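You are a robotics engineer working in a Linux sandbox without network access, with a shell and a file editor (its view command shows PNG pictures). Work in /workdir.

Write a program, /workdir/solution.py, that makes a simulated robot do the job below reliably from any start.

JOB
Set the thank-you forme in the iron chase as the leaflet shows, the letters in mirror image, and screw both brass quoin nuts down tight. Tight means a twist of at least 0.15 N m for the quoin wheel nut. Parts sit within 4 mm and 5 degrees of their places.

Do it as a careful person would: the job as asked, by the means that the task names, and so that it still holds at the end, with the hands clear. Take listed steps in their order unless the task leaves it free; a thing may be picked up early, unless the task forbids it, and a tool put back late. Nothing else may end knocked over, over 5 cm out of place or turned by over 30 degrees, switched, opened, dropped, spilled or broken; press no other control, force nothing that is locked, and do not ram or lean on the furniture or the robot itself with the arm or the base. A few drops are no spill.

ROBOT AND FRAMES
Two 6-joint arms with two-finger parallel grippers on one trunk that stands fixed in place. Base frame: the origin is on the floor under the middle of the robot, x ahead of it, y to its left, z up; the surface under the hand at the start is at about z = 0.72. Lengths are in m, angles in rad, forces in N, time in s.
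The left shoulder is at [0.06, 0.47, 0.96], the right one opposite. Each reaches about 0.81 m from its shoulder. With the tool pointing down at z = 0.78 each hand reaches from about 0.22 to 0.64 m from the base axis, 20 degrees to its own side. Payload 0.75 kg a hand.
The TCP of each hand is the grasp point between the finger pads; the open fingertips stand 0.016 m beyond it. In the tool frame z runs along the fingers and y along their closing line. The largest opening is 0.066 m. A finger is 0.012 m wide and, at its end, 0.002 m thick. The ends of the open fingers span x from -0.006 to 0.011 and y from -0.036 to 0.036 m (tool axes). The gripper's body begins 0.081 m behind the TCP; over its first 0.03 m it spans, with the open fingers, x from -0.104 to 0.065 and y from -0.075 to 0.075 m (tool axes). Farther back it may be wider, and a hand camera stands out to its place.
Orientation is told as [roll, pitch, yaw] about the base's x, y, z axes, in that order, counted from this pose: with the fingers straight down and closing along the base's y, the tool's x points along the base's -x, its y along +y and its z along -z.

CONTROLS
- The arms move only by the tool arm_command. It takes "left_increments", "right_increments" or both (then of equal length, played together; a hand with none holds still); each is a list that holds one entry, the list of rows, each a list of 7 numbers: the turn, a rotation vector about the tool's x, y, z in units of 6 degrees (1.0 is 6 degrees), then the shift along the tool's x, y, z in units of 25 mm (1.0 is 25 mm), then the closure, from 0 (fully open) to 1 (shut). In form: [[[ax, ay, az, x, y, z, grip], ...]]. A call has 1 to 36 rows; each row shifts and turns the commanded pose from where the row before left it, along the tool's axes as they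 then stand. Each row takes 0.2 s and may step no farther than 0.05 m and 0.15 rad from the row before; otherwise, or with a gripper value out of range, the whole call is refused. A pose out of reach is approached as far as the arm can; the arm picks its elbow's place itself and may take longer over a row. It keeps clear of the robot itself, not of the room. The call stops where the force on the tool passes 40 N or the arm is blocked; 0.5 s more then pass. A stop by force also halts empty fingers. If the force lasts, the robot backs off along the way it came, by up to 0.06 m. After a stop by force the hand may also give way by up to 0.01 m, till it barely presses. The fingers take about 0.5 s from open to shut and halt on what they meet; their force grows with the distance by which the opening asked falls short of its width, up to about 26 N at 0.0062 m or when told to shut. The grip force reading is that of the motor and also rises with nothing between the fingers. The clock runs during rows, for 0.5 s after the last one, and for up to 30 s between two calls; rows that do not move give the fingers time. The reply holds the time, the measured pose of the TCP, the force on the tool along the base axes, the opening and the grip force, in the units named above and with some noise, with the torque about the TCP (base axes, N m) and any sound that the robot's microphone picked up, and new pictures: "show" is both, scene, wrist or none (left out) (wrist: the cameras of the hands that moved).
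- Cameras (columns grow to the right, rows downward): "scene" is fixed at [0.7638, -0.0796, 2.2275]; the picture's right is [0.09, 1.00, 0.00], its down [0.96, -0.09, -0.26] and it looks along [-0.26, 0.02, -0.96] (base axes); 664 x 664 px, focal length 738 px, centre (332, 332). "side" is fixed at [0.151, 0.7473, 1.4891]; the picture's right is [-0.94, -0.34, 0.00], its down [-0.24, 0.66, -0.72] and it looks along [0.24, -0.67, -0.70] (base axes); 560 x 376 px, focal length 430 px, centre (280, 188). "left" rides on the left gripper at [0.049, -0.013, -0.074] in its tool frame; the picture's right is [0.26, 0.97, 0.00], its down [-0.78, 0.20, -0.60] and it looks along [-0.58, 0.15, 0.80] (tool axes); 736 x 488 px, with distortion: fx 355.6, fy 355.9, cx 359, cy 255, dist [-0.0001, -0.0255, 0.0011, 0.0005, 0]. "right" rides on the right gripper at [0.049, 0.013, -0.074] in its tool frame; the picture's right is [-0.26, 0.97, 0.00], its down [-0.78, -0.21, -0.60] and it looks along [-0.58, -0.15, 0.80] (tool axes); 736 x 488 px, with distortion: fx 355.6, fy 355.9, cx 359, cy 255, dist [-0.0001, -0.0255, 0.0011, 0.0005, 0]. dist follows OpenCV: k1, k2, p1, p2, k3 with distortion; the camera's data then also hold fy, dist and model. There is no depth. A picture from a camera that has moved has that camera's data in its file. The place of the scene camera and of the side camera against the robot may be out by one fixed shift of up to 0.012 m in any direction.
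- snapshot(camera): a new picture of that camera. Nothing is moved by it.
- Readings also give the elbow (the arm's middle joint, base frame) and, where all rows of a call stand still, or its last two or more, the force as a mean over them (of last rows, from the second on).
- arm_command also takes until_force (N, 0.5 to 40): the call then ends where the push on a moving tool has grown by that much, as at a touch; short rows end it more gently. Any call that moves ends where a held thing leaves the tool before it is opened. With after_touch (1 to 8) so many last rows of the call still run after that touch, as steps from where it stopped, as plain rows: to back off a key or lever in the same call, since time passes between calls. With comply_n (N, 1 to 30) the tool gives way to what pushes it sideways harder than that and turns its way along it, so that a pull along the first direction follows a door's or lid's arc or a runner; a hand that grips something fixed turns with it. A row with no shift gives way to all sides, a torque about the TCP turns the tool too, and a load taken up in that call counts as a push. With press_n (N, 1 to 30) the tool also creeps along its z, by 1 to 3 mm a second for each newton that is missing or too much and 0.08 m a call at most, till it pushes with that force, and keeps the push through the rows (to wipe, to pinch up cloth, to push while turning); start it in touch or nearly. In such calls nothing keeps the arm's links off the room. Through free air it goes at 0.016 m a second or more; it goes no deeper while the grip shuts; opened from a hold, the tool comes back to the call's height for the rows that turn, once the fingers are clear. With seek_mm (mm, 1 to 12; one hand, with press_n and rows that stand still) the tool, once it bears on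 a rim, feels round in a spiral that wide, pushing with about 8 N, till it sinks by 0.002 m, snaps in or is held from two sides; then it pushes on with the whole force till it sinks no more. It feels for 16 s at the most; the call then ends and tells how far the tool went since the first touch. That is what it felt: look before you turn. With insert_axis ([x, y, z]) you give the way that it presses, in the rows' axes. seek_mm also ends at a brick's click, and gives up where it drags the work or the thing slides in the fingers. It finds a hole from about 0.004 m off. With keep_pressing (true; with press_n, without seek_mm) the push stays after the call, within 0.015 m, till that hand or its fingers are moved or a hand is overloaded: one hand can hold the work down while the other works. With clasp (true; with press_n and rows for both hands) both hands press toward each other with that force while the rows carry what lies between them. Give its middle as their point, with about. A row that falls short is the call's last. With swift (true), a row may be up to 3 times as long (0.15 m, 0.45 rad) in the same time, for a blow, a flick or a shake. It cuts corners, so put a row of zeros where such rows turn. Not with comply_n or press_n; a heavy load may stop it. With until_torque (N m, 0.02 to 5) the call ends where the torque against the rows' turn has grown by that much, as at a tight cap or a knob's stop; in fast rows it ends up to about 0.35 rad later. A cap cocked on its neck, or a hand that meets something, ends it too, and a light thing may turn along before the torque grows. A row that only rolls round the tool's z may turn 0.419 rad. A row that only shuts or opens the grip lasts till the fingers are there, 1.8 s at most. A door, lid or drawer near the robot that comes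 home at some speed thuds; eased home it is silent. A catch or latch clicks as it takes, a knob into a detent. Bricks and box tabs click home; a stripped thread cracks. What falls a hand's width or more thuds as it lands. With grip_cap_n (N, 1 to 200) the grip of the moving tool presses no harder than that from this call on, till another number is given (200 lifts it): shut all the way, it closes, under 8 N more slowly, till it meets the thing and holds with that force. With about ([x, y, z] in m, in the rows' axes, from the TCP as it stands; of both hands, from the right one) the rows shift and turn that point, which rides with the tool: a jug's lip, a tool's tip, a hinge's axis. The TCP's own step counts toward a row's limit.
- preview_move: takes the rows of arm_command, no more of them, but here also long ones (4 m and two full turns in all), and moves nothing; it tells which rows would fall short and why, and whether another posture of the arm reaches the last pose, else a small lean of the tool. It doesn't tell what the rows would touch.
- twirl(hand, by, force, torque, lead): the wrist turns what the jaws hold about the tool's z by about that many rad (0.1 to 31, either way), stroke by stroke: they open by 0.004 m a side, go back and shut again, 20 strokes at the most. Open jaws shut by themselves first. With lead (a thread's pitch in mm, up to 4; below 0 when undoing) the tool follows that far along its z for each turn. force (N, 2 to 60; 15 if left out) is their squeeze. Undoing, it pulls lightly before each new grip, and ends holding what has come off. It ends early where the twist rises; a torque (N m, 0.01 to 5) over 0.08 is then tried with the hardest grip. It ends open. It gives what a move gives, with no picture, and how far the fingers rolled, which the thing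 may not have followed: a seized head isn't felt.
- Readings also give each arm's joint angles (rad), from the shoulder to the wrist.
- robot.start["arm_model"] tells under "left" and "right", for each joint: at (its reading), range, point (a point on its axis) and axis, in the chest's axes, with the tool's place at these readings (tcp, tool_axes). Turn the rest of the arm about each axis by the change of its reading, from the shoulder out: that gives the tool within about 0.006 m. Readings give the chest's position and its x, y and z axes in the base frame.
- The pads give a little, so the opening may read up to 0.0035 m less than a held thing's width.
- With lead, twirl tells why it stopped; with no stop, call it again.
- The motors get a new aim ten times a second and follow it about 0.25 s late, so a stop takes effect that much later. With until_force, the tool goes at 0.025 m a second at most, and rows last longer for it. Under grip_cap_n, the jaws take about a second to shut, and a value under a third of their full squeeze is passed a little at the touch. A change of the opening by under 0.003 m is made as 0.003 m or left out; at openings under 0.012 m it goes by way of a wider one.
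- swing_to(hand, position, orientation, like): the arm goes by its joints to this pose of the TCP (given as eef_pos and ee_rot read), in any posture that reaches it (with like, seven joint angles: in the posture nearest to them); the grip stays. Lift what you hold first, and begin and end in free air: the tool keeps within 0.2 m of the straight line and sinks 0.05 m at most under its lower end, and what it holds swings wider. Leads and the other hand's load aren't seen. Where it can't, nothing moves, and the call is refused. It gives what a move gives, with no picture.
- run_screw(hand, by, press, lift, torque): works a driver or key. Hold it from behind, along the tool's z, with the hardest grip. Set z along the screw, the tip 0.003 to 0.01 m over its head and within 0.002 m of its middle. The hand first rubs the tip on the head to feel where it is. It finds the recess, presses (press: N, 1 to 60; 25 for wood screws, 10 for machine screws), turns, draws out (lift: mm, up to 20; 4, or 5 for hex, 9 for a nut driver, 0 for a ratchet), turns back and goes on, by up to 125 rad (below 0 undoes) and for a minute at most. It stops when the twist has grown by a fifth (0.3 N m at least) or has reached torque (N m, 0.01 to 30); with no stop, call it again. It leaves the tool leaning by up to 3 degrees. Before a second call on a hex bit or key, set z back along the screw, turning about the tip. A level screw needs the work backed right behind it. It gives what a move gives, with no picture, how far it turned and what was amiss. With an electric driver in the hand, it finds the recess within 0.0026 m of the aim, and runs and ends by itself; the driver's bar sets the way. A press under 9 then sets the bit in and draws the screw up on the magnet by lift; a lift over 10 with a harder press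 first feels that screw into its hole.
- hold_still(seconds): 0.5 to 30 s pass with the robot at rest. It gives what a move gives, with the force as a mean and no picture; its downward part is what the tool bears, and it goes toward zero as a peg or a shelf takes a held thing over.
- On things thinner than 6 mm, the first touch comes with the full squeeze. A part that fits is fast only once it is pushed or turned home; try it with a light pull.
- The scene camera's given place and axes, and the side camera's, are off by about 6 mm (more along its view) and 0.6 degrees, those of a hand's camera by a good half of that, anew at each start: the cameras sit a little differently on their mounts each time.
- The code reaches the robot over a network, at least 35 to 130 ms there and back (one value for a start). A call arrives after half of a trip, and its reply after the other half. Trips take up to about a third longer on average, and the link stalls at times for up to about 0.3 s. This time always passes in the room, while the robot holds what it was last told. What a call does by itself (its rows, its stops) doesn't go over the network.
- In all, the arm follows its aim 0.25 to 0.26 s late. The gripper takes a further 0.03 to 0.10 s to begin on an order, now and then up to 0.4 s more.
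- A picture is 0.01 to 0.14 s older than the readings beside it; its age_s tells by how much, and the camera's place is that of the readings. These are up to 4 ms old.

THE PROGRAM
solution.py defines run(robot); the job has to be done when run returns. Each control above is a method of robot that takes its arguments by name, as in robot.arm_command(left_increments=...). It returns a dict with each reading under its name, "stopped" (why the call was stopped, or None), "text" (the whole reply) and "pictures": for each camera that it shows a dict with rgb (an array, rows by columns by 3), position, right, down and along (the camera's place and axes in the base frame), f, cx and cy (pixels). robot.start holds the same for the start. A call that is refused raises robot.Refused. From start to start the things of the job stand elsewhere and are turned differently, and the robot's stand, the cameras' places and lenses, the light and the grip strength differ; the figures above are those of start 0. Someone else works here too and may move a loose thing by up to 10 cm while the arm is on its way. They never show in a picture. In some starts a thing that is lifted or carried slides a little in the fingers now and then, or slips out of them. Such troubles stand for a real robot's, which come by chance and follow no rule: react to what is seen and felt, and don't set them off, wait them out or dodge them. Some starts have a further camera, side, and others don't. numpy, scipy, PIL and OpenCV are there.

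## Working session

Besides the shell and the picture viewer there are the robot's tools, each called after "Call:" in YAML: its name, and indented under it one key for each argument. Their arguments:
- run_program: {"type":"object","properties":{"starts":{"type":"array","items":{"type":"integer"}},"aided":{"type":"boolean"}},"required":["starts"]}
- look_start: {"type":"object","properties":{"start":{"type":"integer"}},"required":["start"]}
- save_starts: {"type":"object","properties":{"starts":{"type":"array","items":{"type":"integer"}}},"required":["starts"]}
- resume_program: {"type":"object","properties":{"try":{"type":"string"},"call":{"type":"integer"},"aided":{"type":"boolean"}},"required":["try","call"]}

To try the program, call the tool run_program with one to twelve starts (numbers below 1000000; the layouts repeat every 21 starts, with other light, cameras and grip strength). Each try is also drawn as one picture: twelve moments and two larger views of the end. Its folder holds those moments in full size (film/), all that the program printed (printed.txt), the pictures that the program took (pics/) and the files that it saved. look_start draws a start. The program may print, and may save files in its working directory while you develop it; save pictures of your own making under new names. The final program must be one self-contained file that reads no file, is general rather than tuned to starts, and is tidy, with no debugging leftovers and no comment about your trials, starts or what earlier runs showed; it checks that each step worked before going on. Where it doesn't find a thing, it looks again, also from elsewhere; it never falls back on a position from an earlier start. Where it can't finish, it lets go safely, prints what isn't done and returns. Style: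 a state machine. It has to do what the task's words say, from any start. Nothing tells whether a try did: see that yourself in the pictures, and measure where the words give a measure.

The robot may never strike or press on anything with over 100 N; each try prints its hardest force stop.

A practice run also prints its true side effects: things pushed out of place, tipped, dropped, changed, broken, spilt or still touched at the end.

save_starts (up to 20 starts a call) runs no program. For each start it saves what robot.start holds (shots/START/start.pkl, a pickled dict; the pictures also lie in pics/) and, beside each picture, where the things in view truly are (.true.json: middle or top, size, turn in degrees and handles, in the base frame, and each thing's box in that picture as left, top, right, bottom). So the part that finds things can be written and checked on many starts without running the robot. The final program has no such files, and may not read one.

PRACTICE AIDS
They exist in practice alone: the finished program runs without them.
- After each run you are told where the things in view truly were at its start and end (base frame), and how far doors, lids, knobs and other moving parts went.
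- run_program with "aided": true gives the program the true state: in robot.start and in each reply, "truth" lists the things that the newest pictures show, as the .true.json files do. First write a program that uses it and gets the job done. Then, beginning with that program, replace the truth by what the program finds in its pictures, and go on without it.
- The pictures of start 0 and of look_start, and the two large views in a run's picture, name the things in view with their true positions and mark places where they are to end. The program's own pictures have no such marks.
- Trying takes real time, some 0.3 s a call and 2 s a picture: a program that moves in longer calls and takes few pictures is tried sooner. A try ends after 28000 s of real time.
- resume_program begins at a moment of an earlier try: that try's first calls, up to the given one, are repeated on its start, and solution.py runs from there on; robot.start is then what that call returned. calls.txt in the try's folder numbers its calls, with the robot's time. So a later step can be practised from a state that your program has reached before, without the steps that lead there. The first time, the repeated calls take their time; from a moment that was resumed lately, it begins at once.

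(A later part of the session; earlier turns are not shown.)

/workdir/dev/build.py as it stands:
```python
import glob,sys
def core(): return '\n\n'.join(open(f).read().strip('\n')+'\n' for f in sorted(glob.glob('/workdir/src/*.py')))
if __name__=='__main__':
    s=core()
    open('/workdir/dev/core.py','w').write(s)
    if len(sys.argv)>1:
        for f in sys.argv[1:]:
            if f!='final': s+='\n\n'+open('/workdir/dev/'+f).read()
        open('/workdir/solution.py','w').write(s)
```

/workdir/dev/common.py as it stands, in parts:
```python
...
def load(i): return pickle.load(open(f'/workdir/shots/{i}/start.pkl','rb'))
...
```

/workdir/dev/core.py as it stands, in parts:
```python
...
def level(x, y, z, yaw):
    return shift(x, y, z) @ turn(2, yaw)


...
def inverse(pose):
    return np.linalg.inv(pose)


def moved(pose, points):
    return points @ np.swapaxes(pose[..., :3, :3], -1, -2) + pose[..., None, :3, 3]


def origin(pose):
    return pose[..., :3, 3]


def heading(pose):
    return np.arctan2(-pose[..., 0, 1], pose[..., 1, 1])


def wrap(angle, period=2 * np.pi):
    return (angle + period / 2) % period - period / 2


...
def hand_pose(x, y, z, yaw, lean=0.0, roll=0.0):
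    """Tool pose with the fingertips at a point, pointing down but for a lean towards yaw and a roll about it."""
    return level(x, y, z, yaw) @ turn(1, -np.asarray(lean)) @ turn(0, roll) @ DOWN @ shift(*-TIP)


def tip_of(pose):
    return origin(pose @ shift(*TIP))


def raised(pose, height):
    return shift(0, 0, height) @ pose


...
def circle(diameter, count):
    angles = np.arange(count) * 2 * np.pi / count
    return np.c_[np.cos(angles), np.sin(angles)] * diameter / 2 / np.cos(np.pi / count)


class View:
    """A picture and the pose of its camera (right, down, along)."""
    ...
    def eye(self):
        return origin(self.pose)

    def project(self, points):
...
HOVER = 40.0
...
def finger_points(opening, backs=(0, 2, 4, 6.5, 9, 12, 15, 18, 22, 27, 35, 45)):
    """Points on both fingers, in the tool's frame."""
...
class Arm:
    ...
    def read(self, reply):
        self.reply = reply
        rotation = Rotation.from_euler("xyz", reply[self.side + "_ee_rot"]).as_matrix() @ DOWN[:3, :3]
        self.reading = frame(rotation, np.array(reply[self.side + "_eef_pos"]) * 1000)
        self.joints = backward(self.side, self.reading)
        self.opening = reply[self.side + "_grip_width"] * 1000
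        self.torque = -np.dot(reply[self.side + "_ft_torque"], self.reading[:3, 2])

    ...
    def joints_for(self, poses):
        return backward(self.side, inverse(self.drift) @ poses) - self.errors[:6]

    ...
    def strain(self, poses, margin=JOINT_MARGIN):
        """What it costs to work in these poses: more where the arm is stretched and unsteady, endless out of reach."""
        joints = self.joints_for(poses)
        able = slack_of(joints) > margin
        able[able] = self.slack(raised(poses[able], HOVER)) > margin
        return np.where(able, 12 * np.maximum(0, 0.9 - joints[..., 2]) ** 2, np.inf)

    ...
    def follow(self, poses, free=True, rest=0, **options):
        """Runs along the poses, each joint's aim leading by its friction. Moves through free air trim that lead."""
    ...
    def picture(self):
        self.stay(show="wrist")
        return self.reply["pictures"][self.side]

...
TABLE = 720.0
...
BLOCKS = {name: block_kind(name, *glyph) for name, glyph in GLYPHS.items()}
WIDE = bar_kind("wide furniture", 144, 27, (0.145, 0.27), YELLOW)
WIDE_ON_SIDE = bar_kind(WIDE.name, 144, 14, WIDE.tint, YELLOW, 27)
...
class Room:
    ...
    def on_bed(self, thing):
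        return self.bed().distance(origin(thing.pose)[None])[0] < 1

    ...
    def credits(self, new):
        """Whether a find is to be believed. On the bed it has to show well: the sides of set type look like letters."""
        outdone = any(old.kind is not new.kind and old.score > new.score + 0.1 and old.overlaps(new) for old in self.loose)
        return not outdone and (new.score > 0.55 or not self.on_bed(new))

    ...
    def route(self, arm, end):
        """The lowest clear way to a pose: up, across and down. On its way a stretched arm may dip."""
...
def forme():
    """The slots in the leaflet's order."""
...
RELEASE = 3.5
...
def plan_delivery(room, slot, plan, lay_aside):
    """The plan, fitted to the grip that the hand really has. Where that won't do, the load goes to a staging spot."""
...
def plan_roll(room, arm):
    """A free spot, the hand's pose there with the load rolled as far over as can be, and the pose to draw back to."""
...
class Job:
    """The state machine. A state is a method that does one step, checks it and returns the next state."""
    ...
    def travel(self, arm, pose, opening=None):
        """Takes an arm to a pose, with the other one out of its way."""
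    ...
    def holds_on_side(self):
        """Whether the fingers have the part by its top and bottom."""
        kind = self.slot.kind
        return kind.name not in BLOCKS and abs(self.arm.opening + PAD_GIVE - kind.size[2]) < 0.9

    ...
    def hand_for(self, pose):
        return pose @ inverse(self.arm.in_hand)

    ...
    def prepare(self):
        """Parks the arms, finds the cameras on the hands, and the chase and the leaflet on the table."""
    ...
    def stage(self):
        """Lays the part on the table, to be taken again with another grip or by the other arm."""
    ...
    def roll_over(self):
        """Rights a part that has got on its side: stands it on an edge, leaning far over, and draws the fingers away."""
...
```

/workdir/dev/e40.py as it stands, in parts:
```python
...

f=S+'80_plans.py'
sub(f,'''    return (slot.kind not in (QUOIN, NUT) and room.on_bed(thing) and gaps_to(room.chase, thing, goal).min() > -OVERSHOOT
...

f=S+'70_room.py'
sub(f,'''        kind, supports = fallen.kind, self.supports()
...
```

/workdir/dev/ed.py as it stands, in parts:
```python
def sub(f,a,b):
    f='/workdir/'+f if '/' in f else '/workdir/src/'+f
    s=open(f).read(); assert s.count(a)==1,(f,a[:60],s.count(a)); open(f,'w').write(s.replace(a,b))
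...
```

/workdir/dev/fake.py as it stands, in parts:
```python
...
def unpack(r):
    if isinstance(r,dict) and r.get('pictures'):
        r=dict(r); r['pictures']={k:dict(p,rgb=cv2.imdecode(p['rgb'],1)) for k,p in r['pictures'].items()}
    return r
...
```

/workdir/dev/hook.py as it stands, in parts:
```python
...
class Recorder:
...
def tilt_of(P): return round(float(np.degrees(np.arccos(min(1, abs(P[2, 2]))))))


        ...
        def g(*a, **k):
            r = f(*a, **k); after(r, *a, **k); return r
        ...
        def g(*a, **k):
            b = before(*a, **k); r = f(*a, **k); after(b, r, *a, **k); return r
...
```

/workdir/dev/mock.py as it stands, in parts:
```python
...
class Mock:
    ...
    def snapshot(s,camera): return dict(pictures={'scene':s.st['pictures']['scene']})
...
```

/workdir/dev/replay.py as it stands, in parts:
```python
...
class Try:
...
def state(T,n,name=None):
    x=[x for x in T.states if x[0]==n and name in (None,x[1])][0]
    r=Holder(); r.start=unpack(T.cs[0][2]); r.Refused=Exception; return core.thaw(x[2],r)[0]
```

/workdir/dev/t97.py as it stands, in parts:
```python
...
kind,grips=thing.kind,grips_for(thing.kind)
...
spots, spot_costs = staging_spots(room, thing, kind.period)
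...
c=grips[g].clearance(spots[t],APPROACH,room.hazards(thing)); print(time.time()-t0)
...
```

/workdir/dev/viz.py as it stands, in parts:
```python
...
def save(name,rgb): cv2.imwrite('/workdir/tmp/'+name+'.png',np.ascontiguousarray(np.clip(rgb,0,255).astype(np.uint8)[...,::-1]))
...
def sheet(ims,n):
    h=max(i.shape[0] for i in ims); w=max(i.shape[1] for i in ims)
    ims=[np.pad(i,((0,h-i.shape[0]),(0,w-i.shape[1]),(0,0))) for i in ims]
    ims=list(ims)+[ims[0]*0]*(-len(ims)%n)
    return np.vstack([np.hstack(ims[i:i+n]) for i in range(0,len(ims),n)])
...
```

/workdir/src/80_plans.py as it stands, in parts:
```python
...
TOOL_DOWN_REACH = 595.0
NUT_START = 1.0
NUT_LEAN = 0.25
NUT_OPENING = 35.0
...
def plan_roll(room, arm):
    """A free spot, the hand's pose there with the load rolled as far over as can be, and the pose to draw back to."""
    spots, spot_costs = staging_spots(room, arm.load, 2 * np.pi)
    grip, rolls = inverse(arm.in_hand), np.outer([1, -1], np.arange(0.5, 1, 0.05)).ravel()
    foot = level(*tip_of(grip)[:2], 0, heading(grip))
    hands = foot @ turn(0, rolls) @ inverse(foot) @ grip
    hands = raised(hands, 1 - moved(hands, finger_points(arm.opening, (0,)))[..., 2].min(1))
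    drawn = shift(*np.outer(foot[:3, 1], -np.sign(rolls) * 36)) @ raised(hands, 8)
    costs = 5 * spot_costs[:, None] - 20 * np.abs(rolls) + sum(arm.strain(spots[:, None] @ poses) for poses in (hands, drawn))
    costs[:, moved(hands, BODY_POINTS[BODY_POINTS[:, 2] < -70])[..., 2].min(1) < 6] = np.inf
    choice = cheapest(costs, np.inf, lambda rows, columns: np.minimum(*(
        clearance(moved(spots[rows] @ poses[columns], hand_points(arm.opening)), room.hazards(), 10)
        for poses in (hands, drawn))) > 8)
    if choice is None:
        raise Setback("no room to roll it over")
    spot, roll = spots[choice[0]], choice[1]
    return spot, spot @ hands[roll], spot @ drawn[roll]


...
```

```bash
cd /workdir/dev; export OMP_NUM_THREADS=1 OPENBLAS_NUM_THREADS=1; python - <<'E'
from ed import *
sub('70_room.py','''        """Whether a find is to be believed. On the bed it has to show well: the sides of set type look like letters."""''',
'''        """Whether a find is to be believed. On the bed or on its side, a part has to show well."""''')
sub('70_room.py','''        return not outdone and (new.score > 0.55 or not self.on_bed(new))''','''        return not outdone and (new.score > 0.55 or not (self.on_bed(new) or new.kind is WIDE_ON_SIDE))''')
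E
cat > opt_roll.py <<'E'
MOST_SETBACKS = 8
MOST_STAGINGS = 40
MOST_CALLS = 800
def choose_slots(job):
    s = forme(); return [s[7], s[0], s[1]]
Job.review = lambda self: (setattr(self, 'reviewed', True), self.choose)[1]
_carry, FORCED = Job.carry, {}
def carry(self):
    slot = self.slot; kind = slot.kind
    if self.holds_on_side():
        print('ON SIDE', kind.name, round(self.arm.opening, 1), 'lean', tilt_of(inverse(self.arm.in_hand))); return self.roll_over
    FORCED[slot] = FORCED.get(slot, 0) + 1
    print('FLAT', kind.name, round(self.arm.opening, 1), 'lean', tilt_of(inverse(self.arm.in_hand)))
    if FORCED[slot] <= (2 if kind is WIDE else 3):
        size = kind.size
        grip = self.arm.grip
        self.arm.grip = lambda o: grip(size[1] + RELEASE if abs(o - size[2] - RELEASE) < .01 else o)
        try: return self.roll_over()
        finally: del self.arm.grip
    self.plan = plan_delivery(self.room, self.slot, self.plan, True)
    self.travel(self.arm, raised(self.hand_for(self.plan.target), HOVER - 6)); self.stage()
    return self.next_slot
Job.carry = carry
E
python build.py hook.py opt_roll.py
cat > t99.py <<'E'
from replay import *
from core import *
import time
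for run in sys.argv[1:]:
    T=Try(run)
    for x in T.states:
        if x[1]!='carry': continue
        j=state(T,x[0],'carry')
        if j.slot.kind.name in BLOCKS: continue
        t0=time.time()
        try: s,h,d=plan_roll(j.room,j.arm); g=inverse(j.arm.in_hand); print(x[0],j.slot.kind.name[:6],j.arm.side,'lean %.0f'%np.degrees(np.arccos(-g[2,2])),origin(s)[:2],'%.0f'%np.degrees(heading(s)),'roll %.0f'%np.degrees(np.arcsin(h[2,1])),tip_of(h),tip_of(d)-tip_of(h),'q',j.arm.joints_for(h),'route',len(j.room.route(j.arm,raised(h,HOVER))),'%.1fs'%(time.time()-t0))
        except Setback as e: print(x[0],j.slot.kind.name,e)
E
python t99.py 026_start122 026_start120
```

```text
134 narrow right lean 19 [ 215. -280.] -90 roll -43 [ 217.2 -253.3  728.8] [36.   0.2  8. ] q [0.8 0.8 1.8 0.3 1.3 2.1] route 22 0.3s
179 wide furniture no way to the pose
598 reglet right lean 0 [ 359. -280.] 158 roll 52 [ 357.3 -282.5  727.1] [-13.8 -33.3   8. ] q [ 0.1  0.7  2.5  2.1  0.9 -1.5] route 14 0.3s
864 wide f right lean 1 [ 311. -260.] 90 roll -55 [ 313.9 -324.8  733.4] [36.  -0.1  8. ] q [0.3 0.9 1.6 0.3 1.5 1.8] route 22 0.3s
905 narrow right lean 0 [ 279. -260.] 68 roll -52 [ 259.7 -310.   728.6] [ 33.3 -13.8   8. ] q [0.2 0.7 2.  0.6 1.2 1.8] route 15 0.3s
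947 quoin no way to the pose
1004 quoin right lean 4 [ 279. -280.] -113 roll -54 [ 287.2 -281.2  733.5] [ 33.6 -13.1   8. ] q [0.3 0.8 1.8 0.6 1.4 1.9] route 21 0.4s
1023 quoin right lean 0 [ 279. -240.] -113 roll -54 [ 285.3 -241.4  733.3] [ 33.3 -13.7   8. ] q [0.4 0.8 1.8 0.7 1.3 1.9] route 13 0.4s
1070 nut left lean 1 [279.  40.] 158 roll -54 [278.8  42.2 732.1] [-4.7 35.7  8. ] q [-0.9  0.7  2.2 -2.5  0.7  1.4] route 32 0.5s
1090 nut right lean 0 [ 247. -240.] -23 roll 54 [ 248.9 -240.3  732. ] [ 33.3 -13.8   8. ] q [ 0.4  0.8  1.9  0.7  1.3 -1.2] route 13 0.4s
1256 nut left lean 1 [279. 280.] 90 roll 54 [278.8 279.1 732.1] [ 18.  -31.2   8. ] q [-0.8  0.9  1.6  0.1  1.6 -1.4] route 20 0.4s
1275 nut right lean 0 [ 279. -280.] -113 roll 54 [ 278.1 -280.7  732.1] [  4.7 -35.7   8. ] q [ 0.1  0.7  2.4  1.5  0.9 -1.5] route 21 0.4s
130 narrow right lean 0 [ 295. -280.] -0 roll 52 [ 295.4 -282.4  728.6] [ -0. -36.   8.] q [ 0.1  0.7  2.4  1.6  0.9 -1.6] route 23 0.3s
149 narrow left lean 13 [263.   0.] -45 roll -49 [244.9  20.8 729. ] [25.5 25.5  8. ] q [-0.9  0.8  1.8 -1.4  0.8  1. ] route 28 0.4s
197 wide f right lean 37 [ 231. -260.] 90 roll 40 [ 234.2 -321.8  733.1] [36.  -0.1  8. ] q [ 0.1  0.7  2.3  0.8  1.1 -2. ] route 35 0.3s
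546 reglet right lean 25 [ 343. -240.] -135 roll 43 [ 358.1 -221.8  727.8] [-26.   24.9   8. ] q [ 1.   0.9  1.4 -0.6  1.5 -2.5] route 19 0.4s
825 wide f right lean 0 [ 231. -180.] 90 roll -55 [ 234.6 -243.5  733.4] [36.   0.1  8. ] q [0.6 0.8 1.8 0.4 1.4 1.8] route 13 0.4s
973 narrow furniture no way to the pose
1018 quoin right lean 13 [ 279. -260.] 90 roll 52 [ 285.  -257.5  733.6] [36.   0.2  8. ] q [ 0.4  0.8  1.7  0.5  1.4 -1.4] route 19 0.3s
1048 quoin right lean 6 [ 231. -100.] 90 roll 54 [236.9 -99.6 733.5] [36.  0.  8.] q [ 0.8  1.   1.3  0.7  1.5 -1.1] route 35 0.5s
1075 nut left lean 12 [391. 280.] 23 roll 52 [391.2 278.7 732.4] [ 13.8 -33.3   8. ] q [-0.8  1.   1.3  0.6  1.6 -1.3] route 10 0.4s
1290 nut left lean 0 [263. -80.] 112 roll 54 [263.9 -79.  731.9] [21.9 28.6  8. ] q [-0.9  1.   1.3 -1.2  1.  -2.6] route 48 0.5s
1309 nut right lean 6 [279. 140.] 112 roll -52 [279.7 138.  731.9] [ 13.8 -33.3   8. ] q [1.  1.2 1.  1.1 0.9 2.9] route 34 0.4s
```

```bash
cd /workdir/dev; export OMP_NUM_THREADS=1 OPENBLAS_NUM_THREADS=1; python - <<'E'
from ed import *
sub('80_plans.py','''    costs = 5 * spot_costs[:, None] - 20 * np.abs(rolls) + sum(arm.strain(spots[:, None] @ poses) for poses in (hands, drawn))
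''','''    costs = 5 * spot_costs[:, None] - 20 * np.abs(rolls) + sum(arm.strain(spots[:, None] @ poses) for poses in (hands, drawn))
    costs += arm.joints_for(spots[:, None] @ hands) ** 2 @ [0, 0, 0, 1, 0, 0.3]
''')
sub('80_plans.py','[..., 2].min(1) < 6] = np.inf','[..., 2].min(1) < 8] = np.inf')
E
python build.py hook.py opt_roll.py; python t99.py 026_start122 026_start120 026_start112 026_start113 026_start114| cut -c1-150 | awk '/no way|no room/ || NR%4==0'
```

```text
864 wide f right lean 1 [ 279. -280.] 112 roll -55 [ 306.5 -338.7  733.4] [33.3 13.7  8. ] q [0.4 0.9 1.6 0.1 1.6 1.6] route 19 0.5s
1023 quoin right lean 0 [ 311. -280.] -0 roll -54 [ 309.9 -273.7  733.3] [-0.1 36.   8. ] q [ 1.   0.9  1.6 -0.4  1.5  1.2] route 15 0.5s
1275 nut right lean 0 [ 311. -160.] -113 roll -52 [ 310.  -159.5  731.7] [-4.7 35.7  8. ] q [ 1.1  1.1  1.1 -0.4  1.7  1.1] route 25 0.5s
546 reglet right lean 25 [359. 200.] 23 roll 43 [338.1 189.  727.8] [ 14.5 -33.    8. ] q [1.1 1.2 0.9 0.7 0.3 0.2] route 18 0.5s
1048 quoin right lean 6 [ 359. -220.] 90 roll 52 [ 364.7 -219.6  733. ] [36.  0.  8.] q [ 0.5  1.1  1.2  0.4  1.7 -1.2] route 35 0.6s
105 narrow right lean 19 [295. 120.] 23 roll 37 [272.8 108.1 728.2] [ 14.  -33.2   8. ] q [ 1.1  0.9  1.5  1.2  0.2 -0.3] route 39 0.4s
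868 narrow right lean 0 [ 263. -280.] 112 roll -52 [ 285.3 -329.   728.6] [33.2 14.   8. ] q [0.5 0.9 1.7 0.1 1.5 1.6] route 16 0.4s
1135 nut left lean 0 [343. 200.] -0 roll -52 [344.9 199.  731.7] [36. -0.  8.] q [-0.6  1.1  1.1 -0.4  1.7  1.1] route 10 0.4s
174 wide f right lean 25 [231. -80.] 90 roll 46 [ 234.4 -106.6  733.3] [36.  -0.1  8. ] q [ 0.7  0.8  1.8  0.9  1.2 -1.4] route 17 0.2s
825 quoin right lean 0 [ 311. -220.] 180 roll -54 [ 311.2 -214.8  733.2] [ 0.1 36.   8. ] q [ 1.   1.   1.3 -0.5  1.7  1.1] route 24 0.4s
1063 nut left lean 0 [311. 180.] 90 roll 52 [311.2 177.3 731.7] [  0. -36.   8.] q [-1.1  1.1  1.2  0.3  1.7 -1.2] route 18 0.3s
172 wide f right lean 31 [ 311. -260.] 135 roll 43 [ 357.1 -302.5  733.2] [25.7 25.2  8. ] q [ 0.3  1.   1.4  0.3  1.7 -1.8] route 13 0.3s
851 quoin right lean 19 [ 343. -200.] -23 roll -49 [ 346.9 -194.5  733.4] [13.8 33.3  8. ] q [ 1.   1.1  1.2 -0.4  1.7  1.4] route 23 0.4s
1145 nut right lean 7 [ 295. -160.] -90 roll -52 [ 295.6 -157.1  732. ] [ 0. 36.  8.] q [ 1.1  1.1  1.2 -0.4  1.7  1.3] route 17 0.5s
```

```bash
cd /workdir/dev; export OMP_NUM_THREADS=1 OPENBLAS_NUM_THREADS=1; python - <<'E'
from ed import *
sub('80_plans.py','''    costs += arm.joints_for(spots[:, None] @ hands) ** 2 @ [0, 0, 0, 1, 0, 0.3]
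''','''    costs += (arm.joints_for(spots[:, None] @ hands)[..., 3:] - EASY_WRIST) ** 2 @ [1, 2, 0.3]
''')
sub('80_plans.py','NUT_START = 1.0\n','EASY_WRIST = (0.0, 1.4, 0.0)\nNUT_START = 1.0\n')
E
python build.py hook.py opt_roll.py; python t99.py 026_start122 026_start120 026_start112 026_start113 026_start114 026_start115 026_start116 026_start117| cut -c1-150 | awk '/no way|no room/ || NR%12==0'
```

```text
1275 nut right lean 0 [ 279. -220.] -113 roll -52 [ 278.  -219.5  731.7] [-4.7 35.7  8. ] q [ 1.1  0.9  1.6 -0.4  1.5  1.2] route 21 0.4s
105 narrow right lean 19 [295. 120.] 23 roll 37 [272.8 108.1 728.2] [ 14.  -33.2   8. ] q [ 1.1  0.9  1.5  1.2  0.2 -0.3] route 39 0.3s
174 wide f right lean 25 [231. -80.] 90 roll 46 [ 234.4 -106.6  733.3] [36.  -0.1  8. ] q [ 0.7  0.8  1.8  0.9  1.2 -1.4] route 17 0.3s
172 wide f right lean 31 [ 327. -280.] 112 roll 43 [ 353.4 -336.9  733.2] [33.4 13.4  8. ] q [ 0.1  0.9  1.6  0.4  1.5 -1.7] route 10 0.3s
815 wide f right lean 1 [ 295. -280.] 180 roll -55 [ 359.3 -277.1  733.5] [ 0.1 36.   8. ] q [ 0.9  1.   1.5 -0.5  1.6  1.1] route 15 0.4s
702 wide f right lean 1 [ 263. -280.] -67 roll 54 [ 241.  -220.1  733.5] [33.4 13.3  8. ] q [ 0.7  0.9  1.5  0.3  1.6 -1.3] route 20 0.4s
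459 reglet right lean 19 [ 327. -240.] -23 roll -46 [ 306.6 -229.6  727.6] [13.7 33.3  8. ] q [ 1.   0.9  1.5 -0.4  1.4  1.5] route 29 0.3s
```

Call:
run_program:
  starts: [112,114,118]
  aided: true

```text
start 112: the program ran to its end; ended at 1992 s after 802 calls; force stops 0; side effects: none; picture: runs/027_start112/film.png
truly, at the start (base frame, m): wood letter o block middle [0.308, -0.177, 0.732], turned -24.0 degrees; wood letter t block middle [0.559, 0.272, 0.732], turned -176.0 degrees; wood heart ornament middle [0.338, -0.095, 0.732], turned -177.0 degrees; wood letter n block middle [0.322, 0.194, 0.732], turned 10.0 degrees; wood letter u block middle [0.548, 0.42, 0.732], turned 169.0 degrees; wood letter k block middle [0.373, 0.465, 0.732], turned 74.0 degrees; wood letter a block middle [0.205, -0.003, 0.732], turned -106.0 degrees; wood heart ornament middle [0.332, 0.069, 0.732], turned 24.0 degrees; wood letter h block middle [0.483, 0.247, 0.732], turned -101.0 degrees; wood letter y block middle [0.21, 0.311, 0.732], turned -64.0 degrees; wide furniture block middle [0.246, -0.284, 0.727], turned 161.0 degrees; wide furniture block middle [0.386, -0.326, 0.727], turned 84.0 degrees; narrow furniture block middle [0.628, -0.438, 0.727], turned -58.0 degrees; narrow furniture block middle [0.616, -0.587, 0.727], turned 173.0 degrees; reglet strip middle [0.399, -0.487, 0.727], turned -12.0 degrees; quoin bar middle [0.475, -0.33, 0.727], turned -87.0 degrees
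truly, at the end (base frame, m): wood letter o block middle [0.308, -0.177, 0.732], turned -24.0 degrees; wood letter t block middle [0.559, 0.272, 0.732], turned -176.0 degrees; wood heart ornament middle [0.272, -0.122, 0.732], turned -179.0 degrees; wood letter n block middle [0.322, 0.194, 0.732], turned 10.0 degrees; wood letter u block middle [0.548, 0.42, 0.732], turned 169.0 degrees; wood letter k block middle [0.373, 0.465, 0.732], turned 74.0 degrees; wood letter a block middle [0.204, -0.003, 0.732], turned -106.0 degrees; wood heart ornament middle [0.332, 0.07, 0.732], turned 23.0 degrees; wood letter h block middle [0.483, 0.247, 0.732], turned -101.0 degrees; wood letter y block middle [0.21, 0.311, 0.732], turned -64.0 degrees; wide furniture block middle [0.246, -0.284, 0.727], turned 161.0 degrees; wide furniture block middle [0.386, -0.326, 0.727], turned 84.0 degrees; narrow furniture block middle [0.628, -0.438, 0.727], turned -58.0 degrees; narrow furniture block middle [0.616, -0.587, 0.727], turned 173.0 degrees; reglet strip middle [0.248, 0.135, 0.726], turned 89.0 degrees; quoin bar middle [0.475, -0.33, 0.727], turned -87.0 degrees
FLAT reglet 10.8 lean 7
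ON SIDE reglet 12.7 lean 6
ON SIDE reglet 12.7 lean 27
ON SIDE reglet 12.7 lean 26
ON SIDE reglet 12.7 lean 19
ON SIDE reglet 12.7 lean 19
ON SIDE reglet 12.7 lean 32
ON SIDE reglet 13.0 lean 20
ON SIDE reglet 12.7 lean 0
ON SIDE reglet 12.7 lean 13
ON SIDE reglet 12.7 lean 32
ON SIDE reglet 12.7 lean 0
ON SIDE reglet 13.0 lean 32
ON SIDE reglet 12.7 lean 13
ON SIDE reglet 12.7 lean 19
roll_over: stopped in row 14 (right hand): the held thing left the tool; the commanded pose is now the measured one
recover: the reglet is not where it was
FLAT reglet 10.8 lean 26
ON SIDE reglet 12.7 lean 32
ON SIDE reglet 12.7 lean 19
ON SIDE reglet 12.7 lean 26
ON SIDE reglet 12.7 lean 13
ON SIDE reglet 13.0 lean 27
ON SIDE reglet 12.7 lean 32
ON SIDE reglet 12.7 lean 6
ON SIDE reglet 13.0 lean 31
ON SIDE reglet 12.7 lean 25
ON SIDE reglet 13.0 lean 32
ON SIDE reglet 12.7 lean 11
ON SIDE reglet 12.7 lean 7
ON SIDE reglet 12.7 lean 0
ON SIDE reglet 12.7 lean 6
ON SIDE reglet 12.7 lean 19
ON SIDE reglet 12.7 lean 0
FLAT reglet 10.8 lean 38
ON SIDE reglet 12.7 lean 12
ON SIDE reglet 12.7 lean 1
ON SIDE reglet 12.7 lean 0
to do 3

start 114: the program ran to its end; ended at 792 s after 293 calls; force stops 0; side effects: none; picture: runs/027_start114/film.png
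truly, at the start (base frame, m): wood letter o block middle [0.295, 0.27, 0.732], turned 157.0 degrees; wood letter t block middle [0.298, 0.04, 0.732], turned 173.0 degrees; wood heart ornament middle [0.478, 0.428, 0.732], turned 14.0 degrees; wood letter n block middle [0.335, -0.054, 0.732], turned 95.0 degrees; wood letter u block middle [0.309, 0.21, 0.732], turned -81.0 degrees; wood letter k block middle [0.445, 0.231, 0.732], turned 58.0 degrees; wood letter a block middle [0.469, 0.51, 0.732], turned 132.0 degrees; wood heart ornament middle [0.602, 0.253, 0.732], turned -172.0 degrees; wood letter h block middle [0.566, 0.4, 0.732], turned -130.0 degrees; wood letter y block middle [0.48, 0.165, 0.732], turned -76.0 degrees; wide furniture block middle [0.468, -0.276, 0.727], turned 76.0 degrees; wide furniture block middle [0.364, -0.175, 0.727], turned -74.0 degrees; narrow furniture block middle [0.243, -0.38, 0.727], turned 154.0 degrees; narrow furniture block middle [0.642, -0.43, 0.727], turned -97.0 degrees; reglet strip middle [0.391, -0.547, 0.727], turned 16.0 degrees; quoin bar middle [0.55, -0.268, 0.727], turned -89.0 degrees
truly, at the end (base frame, m): wood letter o block middle [0.295, 0.27, 0.732], turned 157.0 degrees; wood letter t block middle [0.298, 0.04, 0.732], turned 173.0 degrees; wood heart ornament middle [0.478, 0.428, 0.732], turned 14.0 degrees; wood letter n block middle [0.335, -0.054, 0.732], turned 95.0 degrees; wood letter u block middle [0.309, 0.21, 0.732], turned -81.0 degrees; wood letter k block middle [0.445, 0.231, 0.732], turned 58.0 degrees; wood letter a block middle [0.469, 0.51, 0.732], turned 132.0 degrees; wood heart ornament middle [0.602, 0.253, 0.732], turned -172.0 degrees; wood letter h block middle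 [0.566, 0.4, 0.732], turned -130.0 degrees; wood letter y block middle [0.48, 0.165, 0.732], turned -76.0 degrees; wide furniture block middle [0.468, -0.276, 0.727], turned 76.0 degrees; wide furniture block middle [0.364, -0.175, 0.727], turned -74.0 degrees; narrow furniture block middle [0.243, -0.38, 0.727], turned 154.0 degrees; narrow furniture block middle [0.642, -0.43, 0.727], turned -97.0 degrees; reglet strip middle [0.21, -0.237, 0.726], turned 89.0 degrees; quoin bar middle [0.55, -0.268, 0.727], turned -89.0 degrees
FLAT reglet 10.9 lean 25
ON SIDE reglet 12.9 lean 38
ON SIDE reglet 12.9 lean 25
ON SIDE reglet 12.9 lean 25
ON SIDE reglet 12.9 lean 26
ON SIDE reglet 12.9 lean 19
ON SIDE reglet 12.9 lean 19
grasp: no way to take it
grasp: no way to take it
grasp: no way to take it
grasp: no way to take it
grasp: no way to take it
grasp: no way to take it
grasp: no way to take it
grasp: no way to take it
grasp: no way to take it
Not done: reglet, narrow furniture, wide furniture
to do 3

start 118: the program ran to its end; ended at 1371 s after 563 calls; force stops 0; side effects: none; picture: runs/027_start118/film.png
truly, at the start (base frame, m): wood letter o block middle [0.364, 0.301, 0.732], turned -60.0 degrees; wood letter t block middle [0.467, 0.378, 0.732], turned -40.0 degrees; wood heart ornament middle [0.393, 0.521, 0.732], turned 138.0 degrees; wood letter n block middle [0.538, 0.44, 0.732], turned 87.0 degrees; wood letter u block middle [0.295, 0.302, 0.732], turned 49.0 degrees; wood letter k block middle [0.31, 0.134, 0.732], turned -15.0 degrees; wood letter a block middle [0.56, 0.365, 0.732], turned -96.0 degrees; wood heart ornament middle [0.208, 0.344, 0.732], turned 140.0 degrees; wood letter h block middle [0.407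, 0.219, 0.732], turned 121.0 degrees; wood letter y block middle [0.476, 0.608, 0.732], turned -87.0 degrees; wide furniture block middle [0.22, -0.042, 0.727], turned 168.0 degrees; wide furniture block middle [0.349, -0.21, 0.727], turned -119.0 degrees; narrow furniture block middle [0.384, -0.406, 0.727], turned -86.0 degrees; narrow furniture block middle [0.282, -0.503, 0.727], turned 60.0 degrees; reglet strip middle [0.294, -0.336, 0.727], turned 18.0 degrees; quoin bar middle [0.584, -0.155, 0.727], turned 11.0 degrees
truly, at the end (base frame, m): wood letter o block middle [0.364, 0.301, 0.732], turned -60.0 degrees; wood letter t block middle [0.467, 0.378, 0.732], turned -40.0 degrees; wood heart ornament middle [0.393, 0.521, 0.732], turned 138.0 degrees; wood letter n block middle [0.538, 0.44, 0.732], turned 87.0 degrees; wood letter u block middle [0.295, 0.302, 0.732], turned 49.0 degrees; wood letter k block middle [0.31, 0.134, 0.732], turned -15.0 degrees; wood letter a block middle [0.56, 0.365, 0.732], turned -96.0 degrees; wood heart ornament middle [0.208, 0.344, 0.732], turned 140.0 degrees; wood letter h block middle [0.407, 0.219, 0.732], turned 121.0 degrees; wood letter y block middle [0.476, 0.608, 0.732], turned -87.0 degrees; wide furniture block middle [0.22, -0.042, 0.727], turned 168.0 degrees; wide furniture block middle [0.348, -0.206, 0.727], turned -120.0 degrees; narrow furniture block middle [0.384, -0.406, 0.727], turned -86.0 degrees; narrow furniture block middle [0.282, -0.503, 0.727], turned 60.0 degrees; reglet strip middle [0.404, -0.265, 0.726], turned 94.0 degrees; quoin bar middle [0.584, -0.155, 0.727], turned 11.0 degrees
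FLAT reglet 10.9 lean 19
grasp: the part does not show under the hand
ON SIDE reglet 12.9 lean 26
ON SIDE reglet 12.9 lean 27
ON SIDE reglet 12.9 lean 16
ON SIDE reglet 12.9 lean 17
grasp: the part does not show under the hand
grasp: the part does not show under the hand
grasp: the part does not show under the hand
ON SIDE reglet 12.9 lean 13
ON SIDE reglet 12.9 lean 19
grasp: the part does not show under the hand
ON SIDE reglet 12.9 lean 13
roll_over: stopped in row 6 (right hand): the held thing left the tool; the commanded pose is now the measured one
recover: the reglet is not where it was
FLAT reglet 10.9 lean 18
ON SIDE reglet 12.9 lean 12
ON SIDE reglet 12.9 lean 19
ON SIDE reglet 12.9 lean 13
ON SIDE reglet 12.9 lean 33
grasp: the part does not show under the hand
ON SIDE reglet 12.9 lean 20
ON SIDE reglet 12.9 lean 18
ON SIDE reglet 12.9 lean 19
ON SIDE reglet 12.9 lean 13
ON SIDE reglet 12.9 lean 39
ON SIDE reglet 12.9 lean 12
ON SIDE reglet 12.9 lean 31
ON SIDE reglet 12.9 lean 19
grasp: the part does not show under the hand
Not done: reglet, narrow furniture, wide furniture
to do 3
```

```bash
cd /workdir/dev; export OMP_NUM_THREADS=1 OPENBLAS_NUM_THREADS=1; cat > t100.py <<'E'
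"""rolls: where the part ends against the hand's foot"""
from replay import *
from core import *
for run in sys.argv[1:]:
    T=Try(run)
    for k,x in enumerate(T.states[:-3]):
        if x[1] not in('roll_over','carry') or x[1]=='carry' and T.states[k+1][1]!='choose': continue
        n0,n1=x[0],T.states[k+1][0]; j=state(T,n0,x[1]); a=j.arm; op=a.opening
        try: s,h,d=plan_roll(j.room,a)
        except Setback: continue
        F=level(*tip_of(h)[:2],TABLE,np.arctan2(*(tip_of(d)-tip_of(h))[1::-1])); out=[]
        for n in range(n0+1,n1+1):
            r=T.cs[n][2]
            if isinstance(r,dict) and T.cs[n][0]=='arm_command':
                a.read(unpack(r)); a.drift=np.eye(4); p=moved(inverse(F),tip_of(a.pose)[None])[0]
                low=moved(a.pose,finger_points(a.opening,(0,)))[:,2].min()-TABLE
                if p[2]<30: out.append('(%.1f,%.1f low %.1f)'%(p[0],p[2],low))
        nx=[y for y in T.states[k+1:] if y[1]=='grasp'][:1]
        if not nx: continue
        j2=state(T,nx[0][0],'grasp'); c=inverse(F)@j2.thing.pose
        g=inverse(j.arm.in_hand)
        print(n0,j.slot.kind.name[:4],'op %.1f'%op,'t %.1f'%tip_of(g)[2],'roll %.0f'%np.degrees(abs(np.arcsin(h[2,1]))),' '.join(out),'-> back %.1f'%(c[0,3]-c[1,3]*c[0,0]/c[1,0]),'yaw %.0f'%np.degrees(wrap(heading(c)-np.pi/2,np.pi)))
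E
python t100.py 027_start114 027_start118 | cut -c1-170
```

```text
111 regl op 10.9 t 3.5 roll 43 (0.3,8.4 low 1.6) (0.5,8.4 low 0.1) (35.5,16.5 low 8.0) -> back 4.2 yaw -2
131 regl op 12.9 t 4.8 roll 34 (0.5,8.0 low 0.6) (-0.5,9.0 low 0.2) (34.9,16.3 low 7.5) -> back -3.5 yaw -1
150 regl op 12.9 t 3.7 roll 43 (0.3,8.5 low 1.0) (0.3,9.0 low 0.0) (35.5,16.0 low 6.8) -> back -2.7 yaw 0
177 regl op 12.9 t 3.5 roll 43 (0.7,8.2 low 0.6) (0.7,9.0 low 0.0) (36.5,15.4 low 6.1) -> back -4.2 yaw 1
196 regl op 12.9 t 4.1 roll 43 (-0.0,7.6 low 0.1) (0.2,8.2 low -0.7) (35.5,15.3 low 6.1) -> back -3.6 yaw -0
214 regl op 12.9 t 4.1 roll 46 (0.4,8.6 low 1.2) (0.4,8.5 low -0.5) (34.5,16.4 low 7.1) -> back -5.1 yaw -1
232 regl op 12.9 t 3.0 roll 46 (0.4,7.8 low 0.4) (-0.1,8.3 low -0.7) (34.4,16.5 low 7.3) -> back -2.9 yaw 0
112 regl op 10.9 t 5.7 roll 47 (0.3,9.7 low 3.0) (1.3,8.4 low -0.1) (34.6,15.4 low 6.8) -> back 1.0 yaw 2
139 regl op 12.9 t 3.3 roll 41 (-0.5,8.8 low 1.3) (0.3,8.2 low -0.9) (35.2,17.1 low 8.0) -> back -2.9 yaw -0
158 regl op 12.9 t 2.6 roll 41 (-1.2,10.5 low 3.0) (-1.0,10.5 low 3.0) (-0.3,7.8 low -1.3) (34.1,16.8 low 7.8) -> back -2.6 yaw -4
180 regl op 12.9 t 2.2 roll 48 (-1.4,9.3 low 1.8) (-1.3,8.8 low -0.5) (34.8,16.7 low 7.4) -> back -7.0 yaw 3
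198 regl op 12.9 t 3.0 roll 46 (-0.3,7.9 low 0.6) (0.1,6.5 low -2.6) (34.6,15.3 low 6.3) -> back -4.1 yaw 1
245 regl op 12.9 t 3.1 roll 49 (-1.3,9.6 low 2.3) (-1.3,9.0 low -0.2) (34.6,15.8 low 6.5) -> back -8.0 yaw 0
264 regl op 12.9 t 4.1 roll 46 (-1.6,8.1 low 0.7) (-1.4,8.2 low -0.8) (34.4,15.3 low 6.0) -> back -5.8 yaw 0
292 regl op 12.9 t 2.1 roll 49  -> back -0.9 yaw 7
313 regl op 10.9 t 5.1 roll 47 (-0.6,6.2 low -0.5) (1.4,5.6 low -2.8) (35.3,14.8 low 6.2) -> back 6.5 yaw -0
332 regl op 12.9 t 2.7 roll 49 (-0.3,8.1 low 0.8) (0.3,7.1 low -2.0) (35.3,15.3 low 6.1) -> back -4.6 yaw -1
350 regl op 12.9 t 3.5 roll 46 (0.6,8.5 low 1.1) (1.0,8.1 low -1.1) (34.5,14.7 low 5.5) -> back -2.2 yaw -1
369 regl op 12.9 t 4.2 roll 49 (-0.6,6.9 low -0.4) (-0.2,6.5 low -2.5) (34.8,15.4 low 6.2) -> back -7.7 yaw -0
388 regl op 12.9 t 3.7 roll 40 (0.8,7.6 low -0.1) (0.3,7.5 low -1.8) (33.4,14.7 low 5.4) -> back -4.7 yaw -2
415 regl op 12.9 t 3.0 roll 46 (-0.5,8.7 low 1.2) (0.2,8.0 low -1.2) (33.7,16.6 low 7.3) -> back -2.8 yaw -1
434 regl op 12.9 t 2.3 roll 45 (-0.3,6.9 low -0.4) (0.1,6.6 low -2.5) (34.5,15.1 low 6.0) -> back -5.1 yaw 0
454 regl op 12.9 t 3.4 roll 46 (-0.8,7.5 low 0.1) (-1.0,7.2 low -2.0) (34.9,15.6 low 6.4) -> back -6.5 yaw -0
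472 regl op 12.9 t 2.4 roll 49 (-1.0,8.2 low 0.9) (-0.7,8.1 low -0.9) (35.3,15.6 low 6.4) -> back -2.0 yaw -1
490 regl op 12.9 t 3.8 roll 35 (-0.4,8.4 low 0.9) (0.4,8.0 low -0.9) (34.9,16.3 low 7.4) -> back -2.6 yaw -1
509 regl op 12.9 t 2.4 roll 49 (-0.2,7.7 low 0.5) (-0.6,8.0 low -1.0) (35.5,15.8 low 6.6) -> back -5.2 yaw -1
527 regl op 12.9 t 4.0 roll 37 (-0.3,7.6 low 0.3) (-0.4,7.2 low -1.7) (36.2,17.1 low 8.2) -> back -5.0 yaw -0
546 regl op 12.9 t 2.8 roll 45 (-0.1,10.5 low 3.1) (0.6,9.6 low 2.2) (0.9,7.8 low -1.3) (35.1,16.3 low 7.2) -> back -5.0 yaw 3
```

```bash
cd /workdir/dev; cat > opt_probe.py <<'E'
def run(robot):
    job = Job(robot); job.prepare(); arm = job.arms[1]; left = job.arms[0]
    # the right hand, rolled, before the left hand's camera, high over the table
    for roll in (0.0,):
        job.travel(arm, hand_pose(330, -120, 860, 0.0, 0, 0), 13)
        arm.grip(13)
        for c in ('scene', 'side'):
            try: robot.snapshot(camera=c)
            except Exception as e: print(e)
        print(arm.pose.round(2).tolist())
        left.parked = False; left.drift = np.eye(4)
        for k, pose in enumerate([hand_pose(330, 130, 990, -np.pi / 2, 0.75), hand_pose(430, 110, 960, -2.0, 0.8)]):
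            left.follow(job.room.route(left, pose)); p = left.picture(); print(left.pose.round(2).tolist())
            pickle.dump((p, arm.pose), open('view%d.pkl' % k, 'wb'))
        arm.follow(job.room.route(arm, hand_pose(330, -120, 860, np.pi / 2, 0, 0))); arm.grip(13)
        for k, pose in enumerate([hand_pose(330, 130, 990, -np.pi / 2, 0.75), hand_pose(330, 130, 930, -np.pi / 2, 0.9)]):
            left.follow(job.room.route(left, pose)); p = left.picture()
            pickle.dump((p, arm.pose), open('view%d.pkl' % (k + 2), 'wb'))
E
python build.py hook.py opt_probe.py
```

```text
(no output)
```

Call:
run_program:
  starts: [118]
  aided: true

```text
start 118: the program ran to its end; ended at 39 s after 20 calls; force stops 0; side effects: none; picture: runs/028_start118/film.png
truly, at the start (base frame, m): wood letter o block middle [0.364, 0.301, 0.732], turned -60.0 degrees; wood letter t block middle [0.467, 0.378, 0.732], turned -40.0 degrees; wood heart ornament middle [0.393, 0.521, 0.732], turned 138.0 degrees; wood letter n block middle [0.538, 0.44, 0.732], turned 87.0 degrees; wood letter u block middle [0.295, 0.302, 0.732], turned 49.0 degrees; wood letter k block middle [0.31, 0.134, 0.732], turned -15.0 degrees; wood letter a block middle [0.56, 0.365, 0.732], turned -96.0 degrees; wood heart ornament middle [0.208, 0.344, 0.732], turned 140.0 degrees; wood letter h block middle [0.407, 0.219, 0.732], turned 121.0 degrees; wood letter y block middle [0.476, 0.608, 0.732], turned -87.0 degrees; wide furniture block middle [0.22, -0.042, 0.727], turned 168.0 degrees; wide furniture block middle [0.349, -0.21, 0.727], turned -119.0 degrees; narrow furniture block middle [0.384, -0.406, 0.727], turned -86.0 degrees; narrow furniture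 block middle [0.282, -0.503, 0.727], turned 60.0 degrees; reglet strip middle [0.294, -0.336, 0.727], turned 18.0 degrees; quoin bar middle [0.584, -0.155, 0.727], turned 11.0 degrees
truly, at the end (base frame, m): wood letter o block middle [0.364, 0.301, 0.732], turned -60.0 degrees; wood letter t block middle [0.467, 0.378, 0.732], turned -40.0 degrees; wood heart ornament middle [0.393, 0.521, 0.732], turned 138.0 degrees; wood letter n block middle [0.538, 0.44, 0.732], turned 87.0 degrees; wood letter u block middle [0.295, 0.302, 0.732], turned 49.0 degrees; wood letter k block middle [0.31, 0.134, 0.732], turned -15.0 degrees; wood letter a block middle [0.56, 0.365, 0.732], turned -96.0 degrees; wood heart ornament middle [0.208, 0.344, 0.732], turned 140.0 degrees; wood letter h block middle [0.407, 0.219, 0.732], turned 121.0 degrees; wood letter y block middle [0.476, 0.608, 0.732], turned -87.0 degrees; wide furniture block middle [0.22, -0.042, 0.727], turned 168.0 degrees; wide furniture block middle [0.349, -0.21, 0.727], turned -119.0 degrees; narrow furniture block middle [0.384, -0.406, 0.727], turned -86.0 degrees; narrow furniture block middle [0.282, -0.503, 0.727], turned 60.0 degrees; reglet strip middle [0.294, -0.336, 0.727], turned 18.0 degrees; quoin bar middle [0.584, -0.155, 0.727], turned 11.0 degrees
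[[-1.0, 0.0, 0.0, 331.5], [0.0, 1.0, 0.0, -120.1], [-0.0, 0.0, -1.0, 876.9], [0.0, 0.0, 0.0, 1.0]]
[[0.0, 1.0, 0.0, 331.7], [0.73, 0.0, -0.68, 138.0], [-0.68, 0.01, -0.73, 1006.9], [0.0, 0.0, 0.0, 1.0]]
[[0.28, 0.91, -0.3, 433.2], [0.64, -0.41, -0.65, 119.6], [-0.72, -0.0, -0.7, 973.2], [0.0, 0.0, 0.0, 1.0]]
```

```bash
cd /workdir/dev; cat > t101.py <<'E'
import pickle,cv2,numpy as np
from core import *
import viz
ims=[]
for k in (0,2,3):
    p,P=pickle.load(open('/workdir/runs/028_start118/view%d.pkl'%k,'rb')); v=View(p); im=np.clip(255*(p['rgb']/255.)**0.55,0,255).astype(np.uint8).copy()
    for pts,c in ((np.array([[0,y,-81] for y in range(-75,76,15)]),(255,0,0)),(np.array([[0,y,-111] for y in range(-75,76,15)]),(0,255,0)),(np.array([[0,0,16.25]]),(0,0,255))):
        for q in v.project(moved(P,pts)): cv2.circle(im,tuple(int(x) for x in q),2,c,-1)
    ims.append(im)
ims.append(np.zeros_like(im)); viz.save('a',viz.sheet(ims,2))
E
python t101.py
```

```text
(no output)
```

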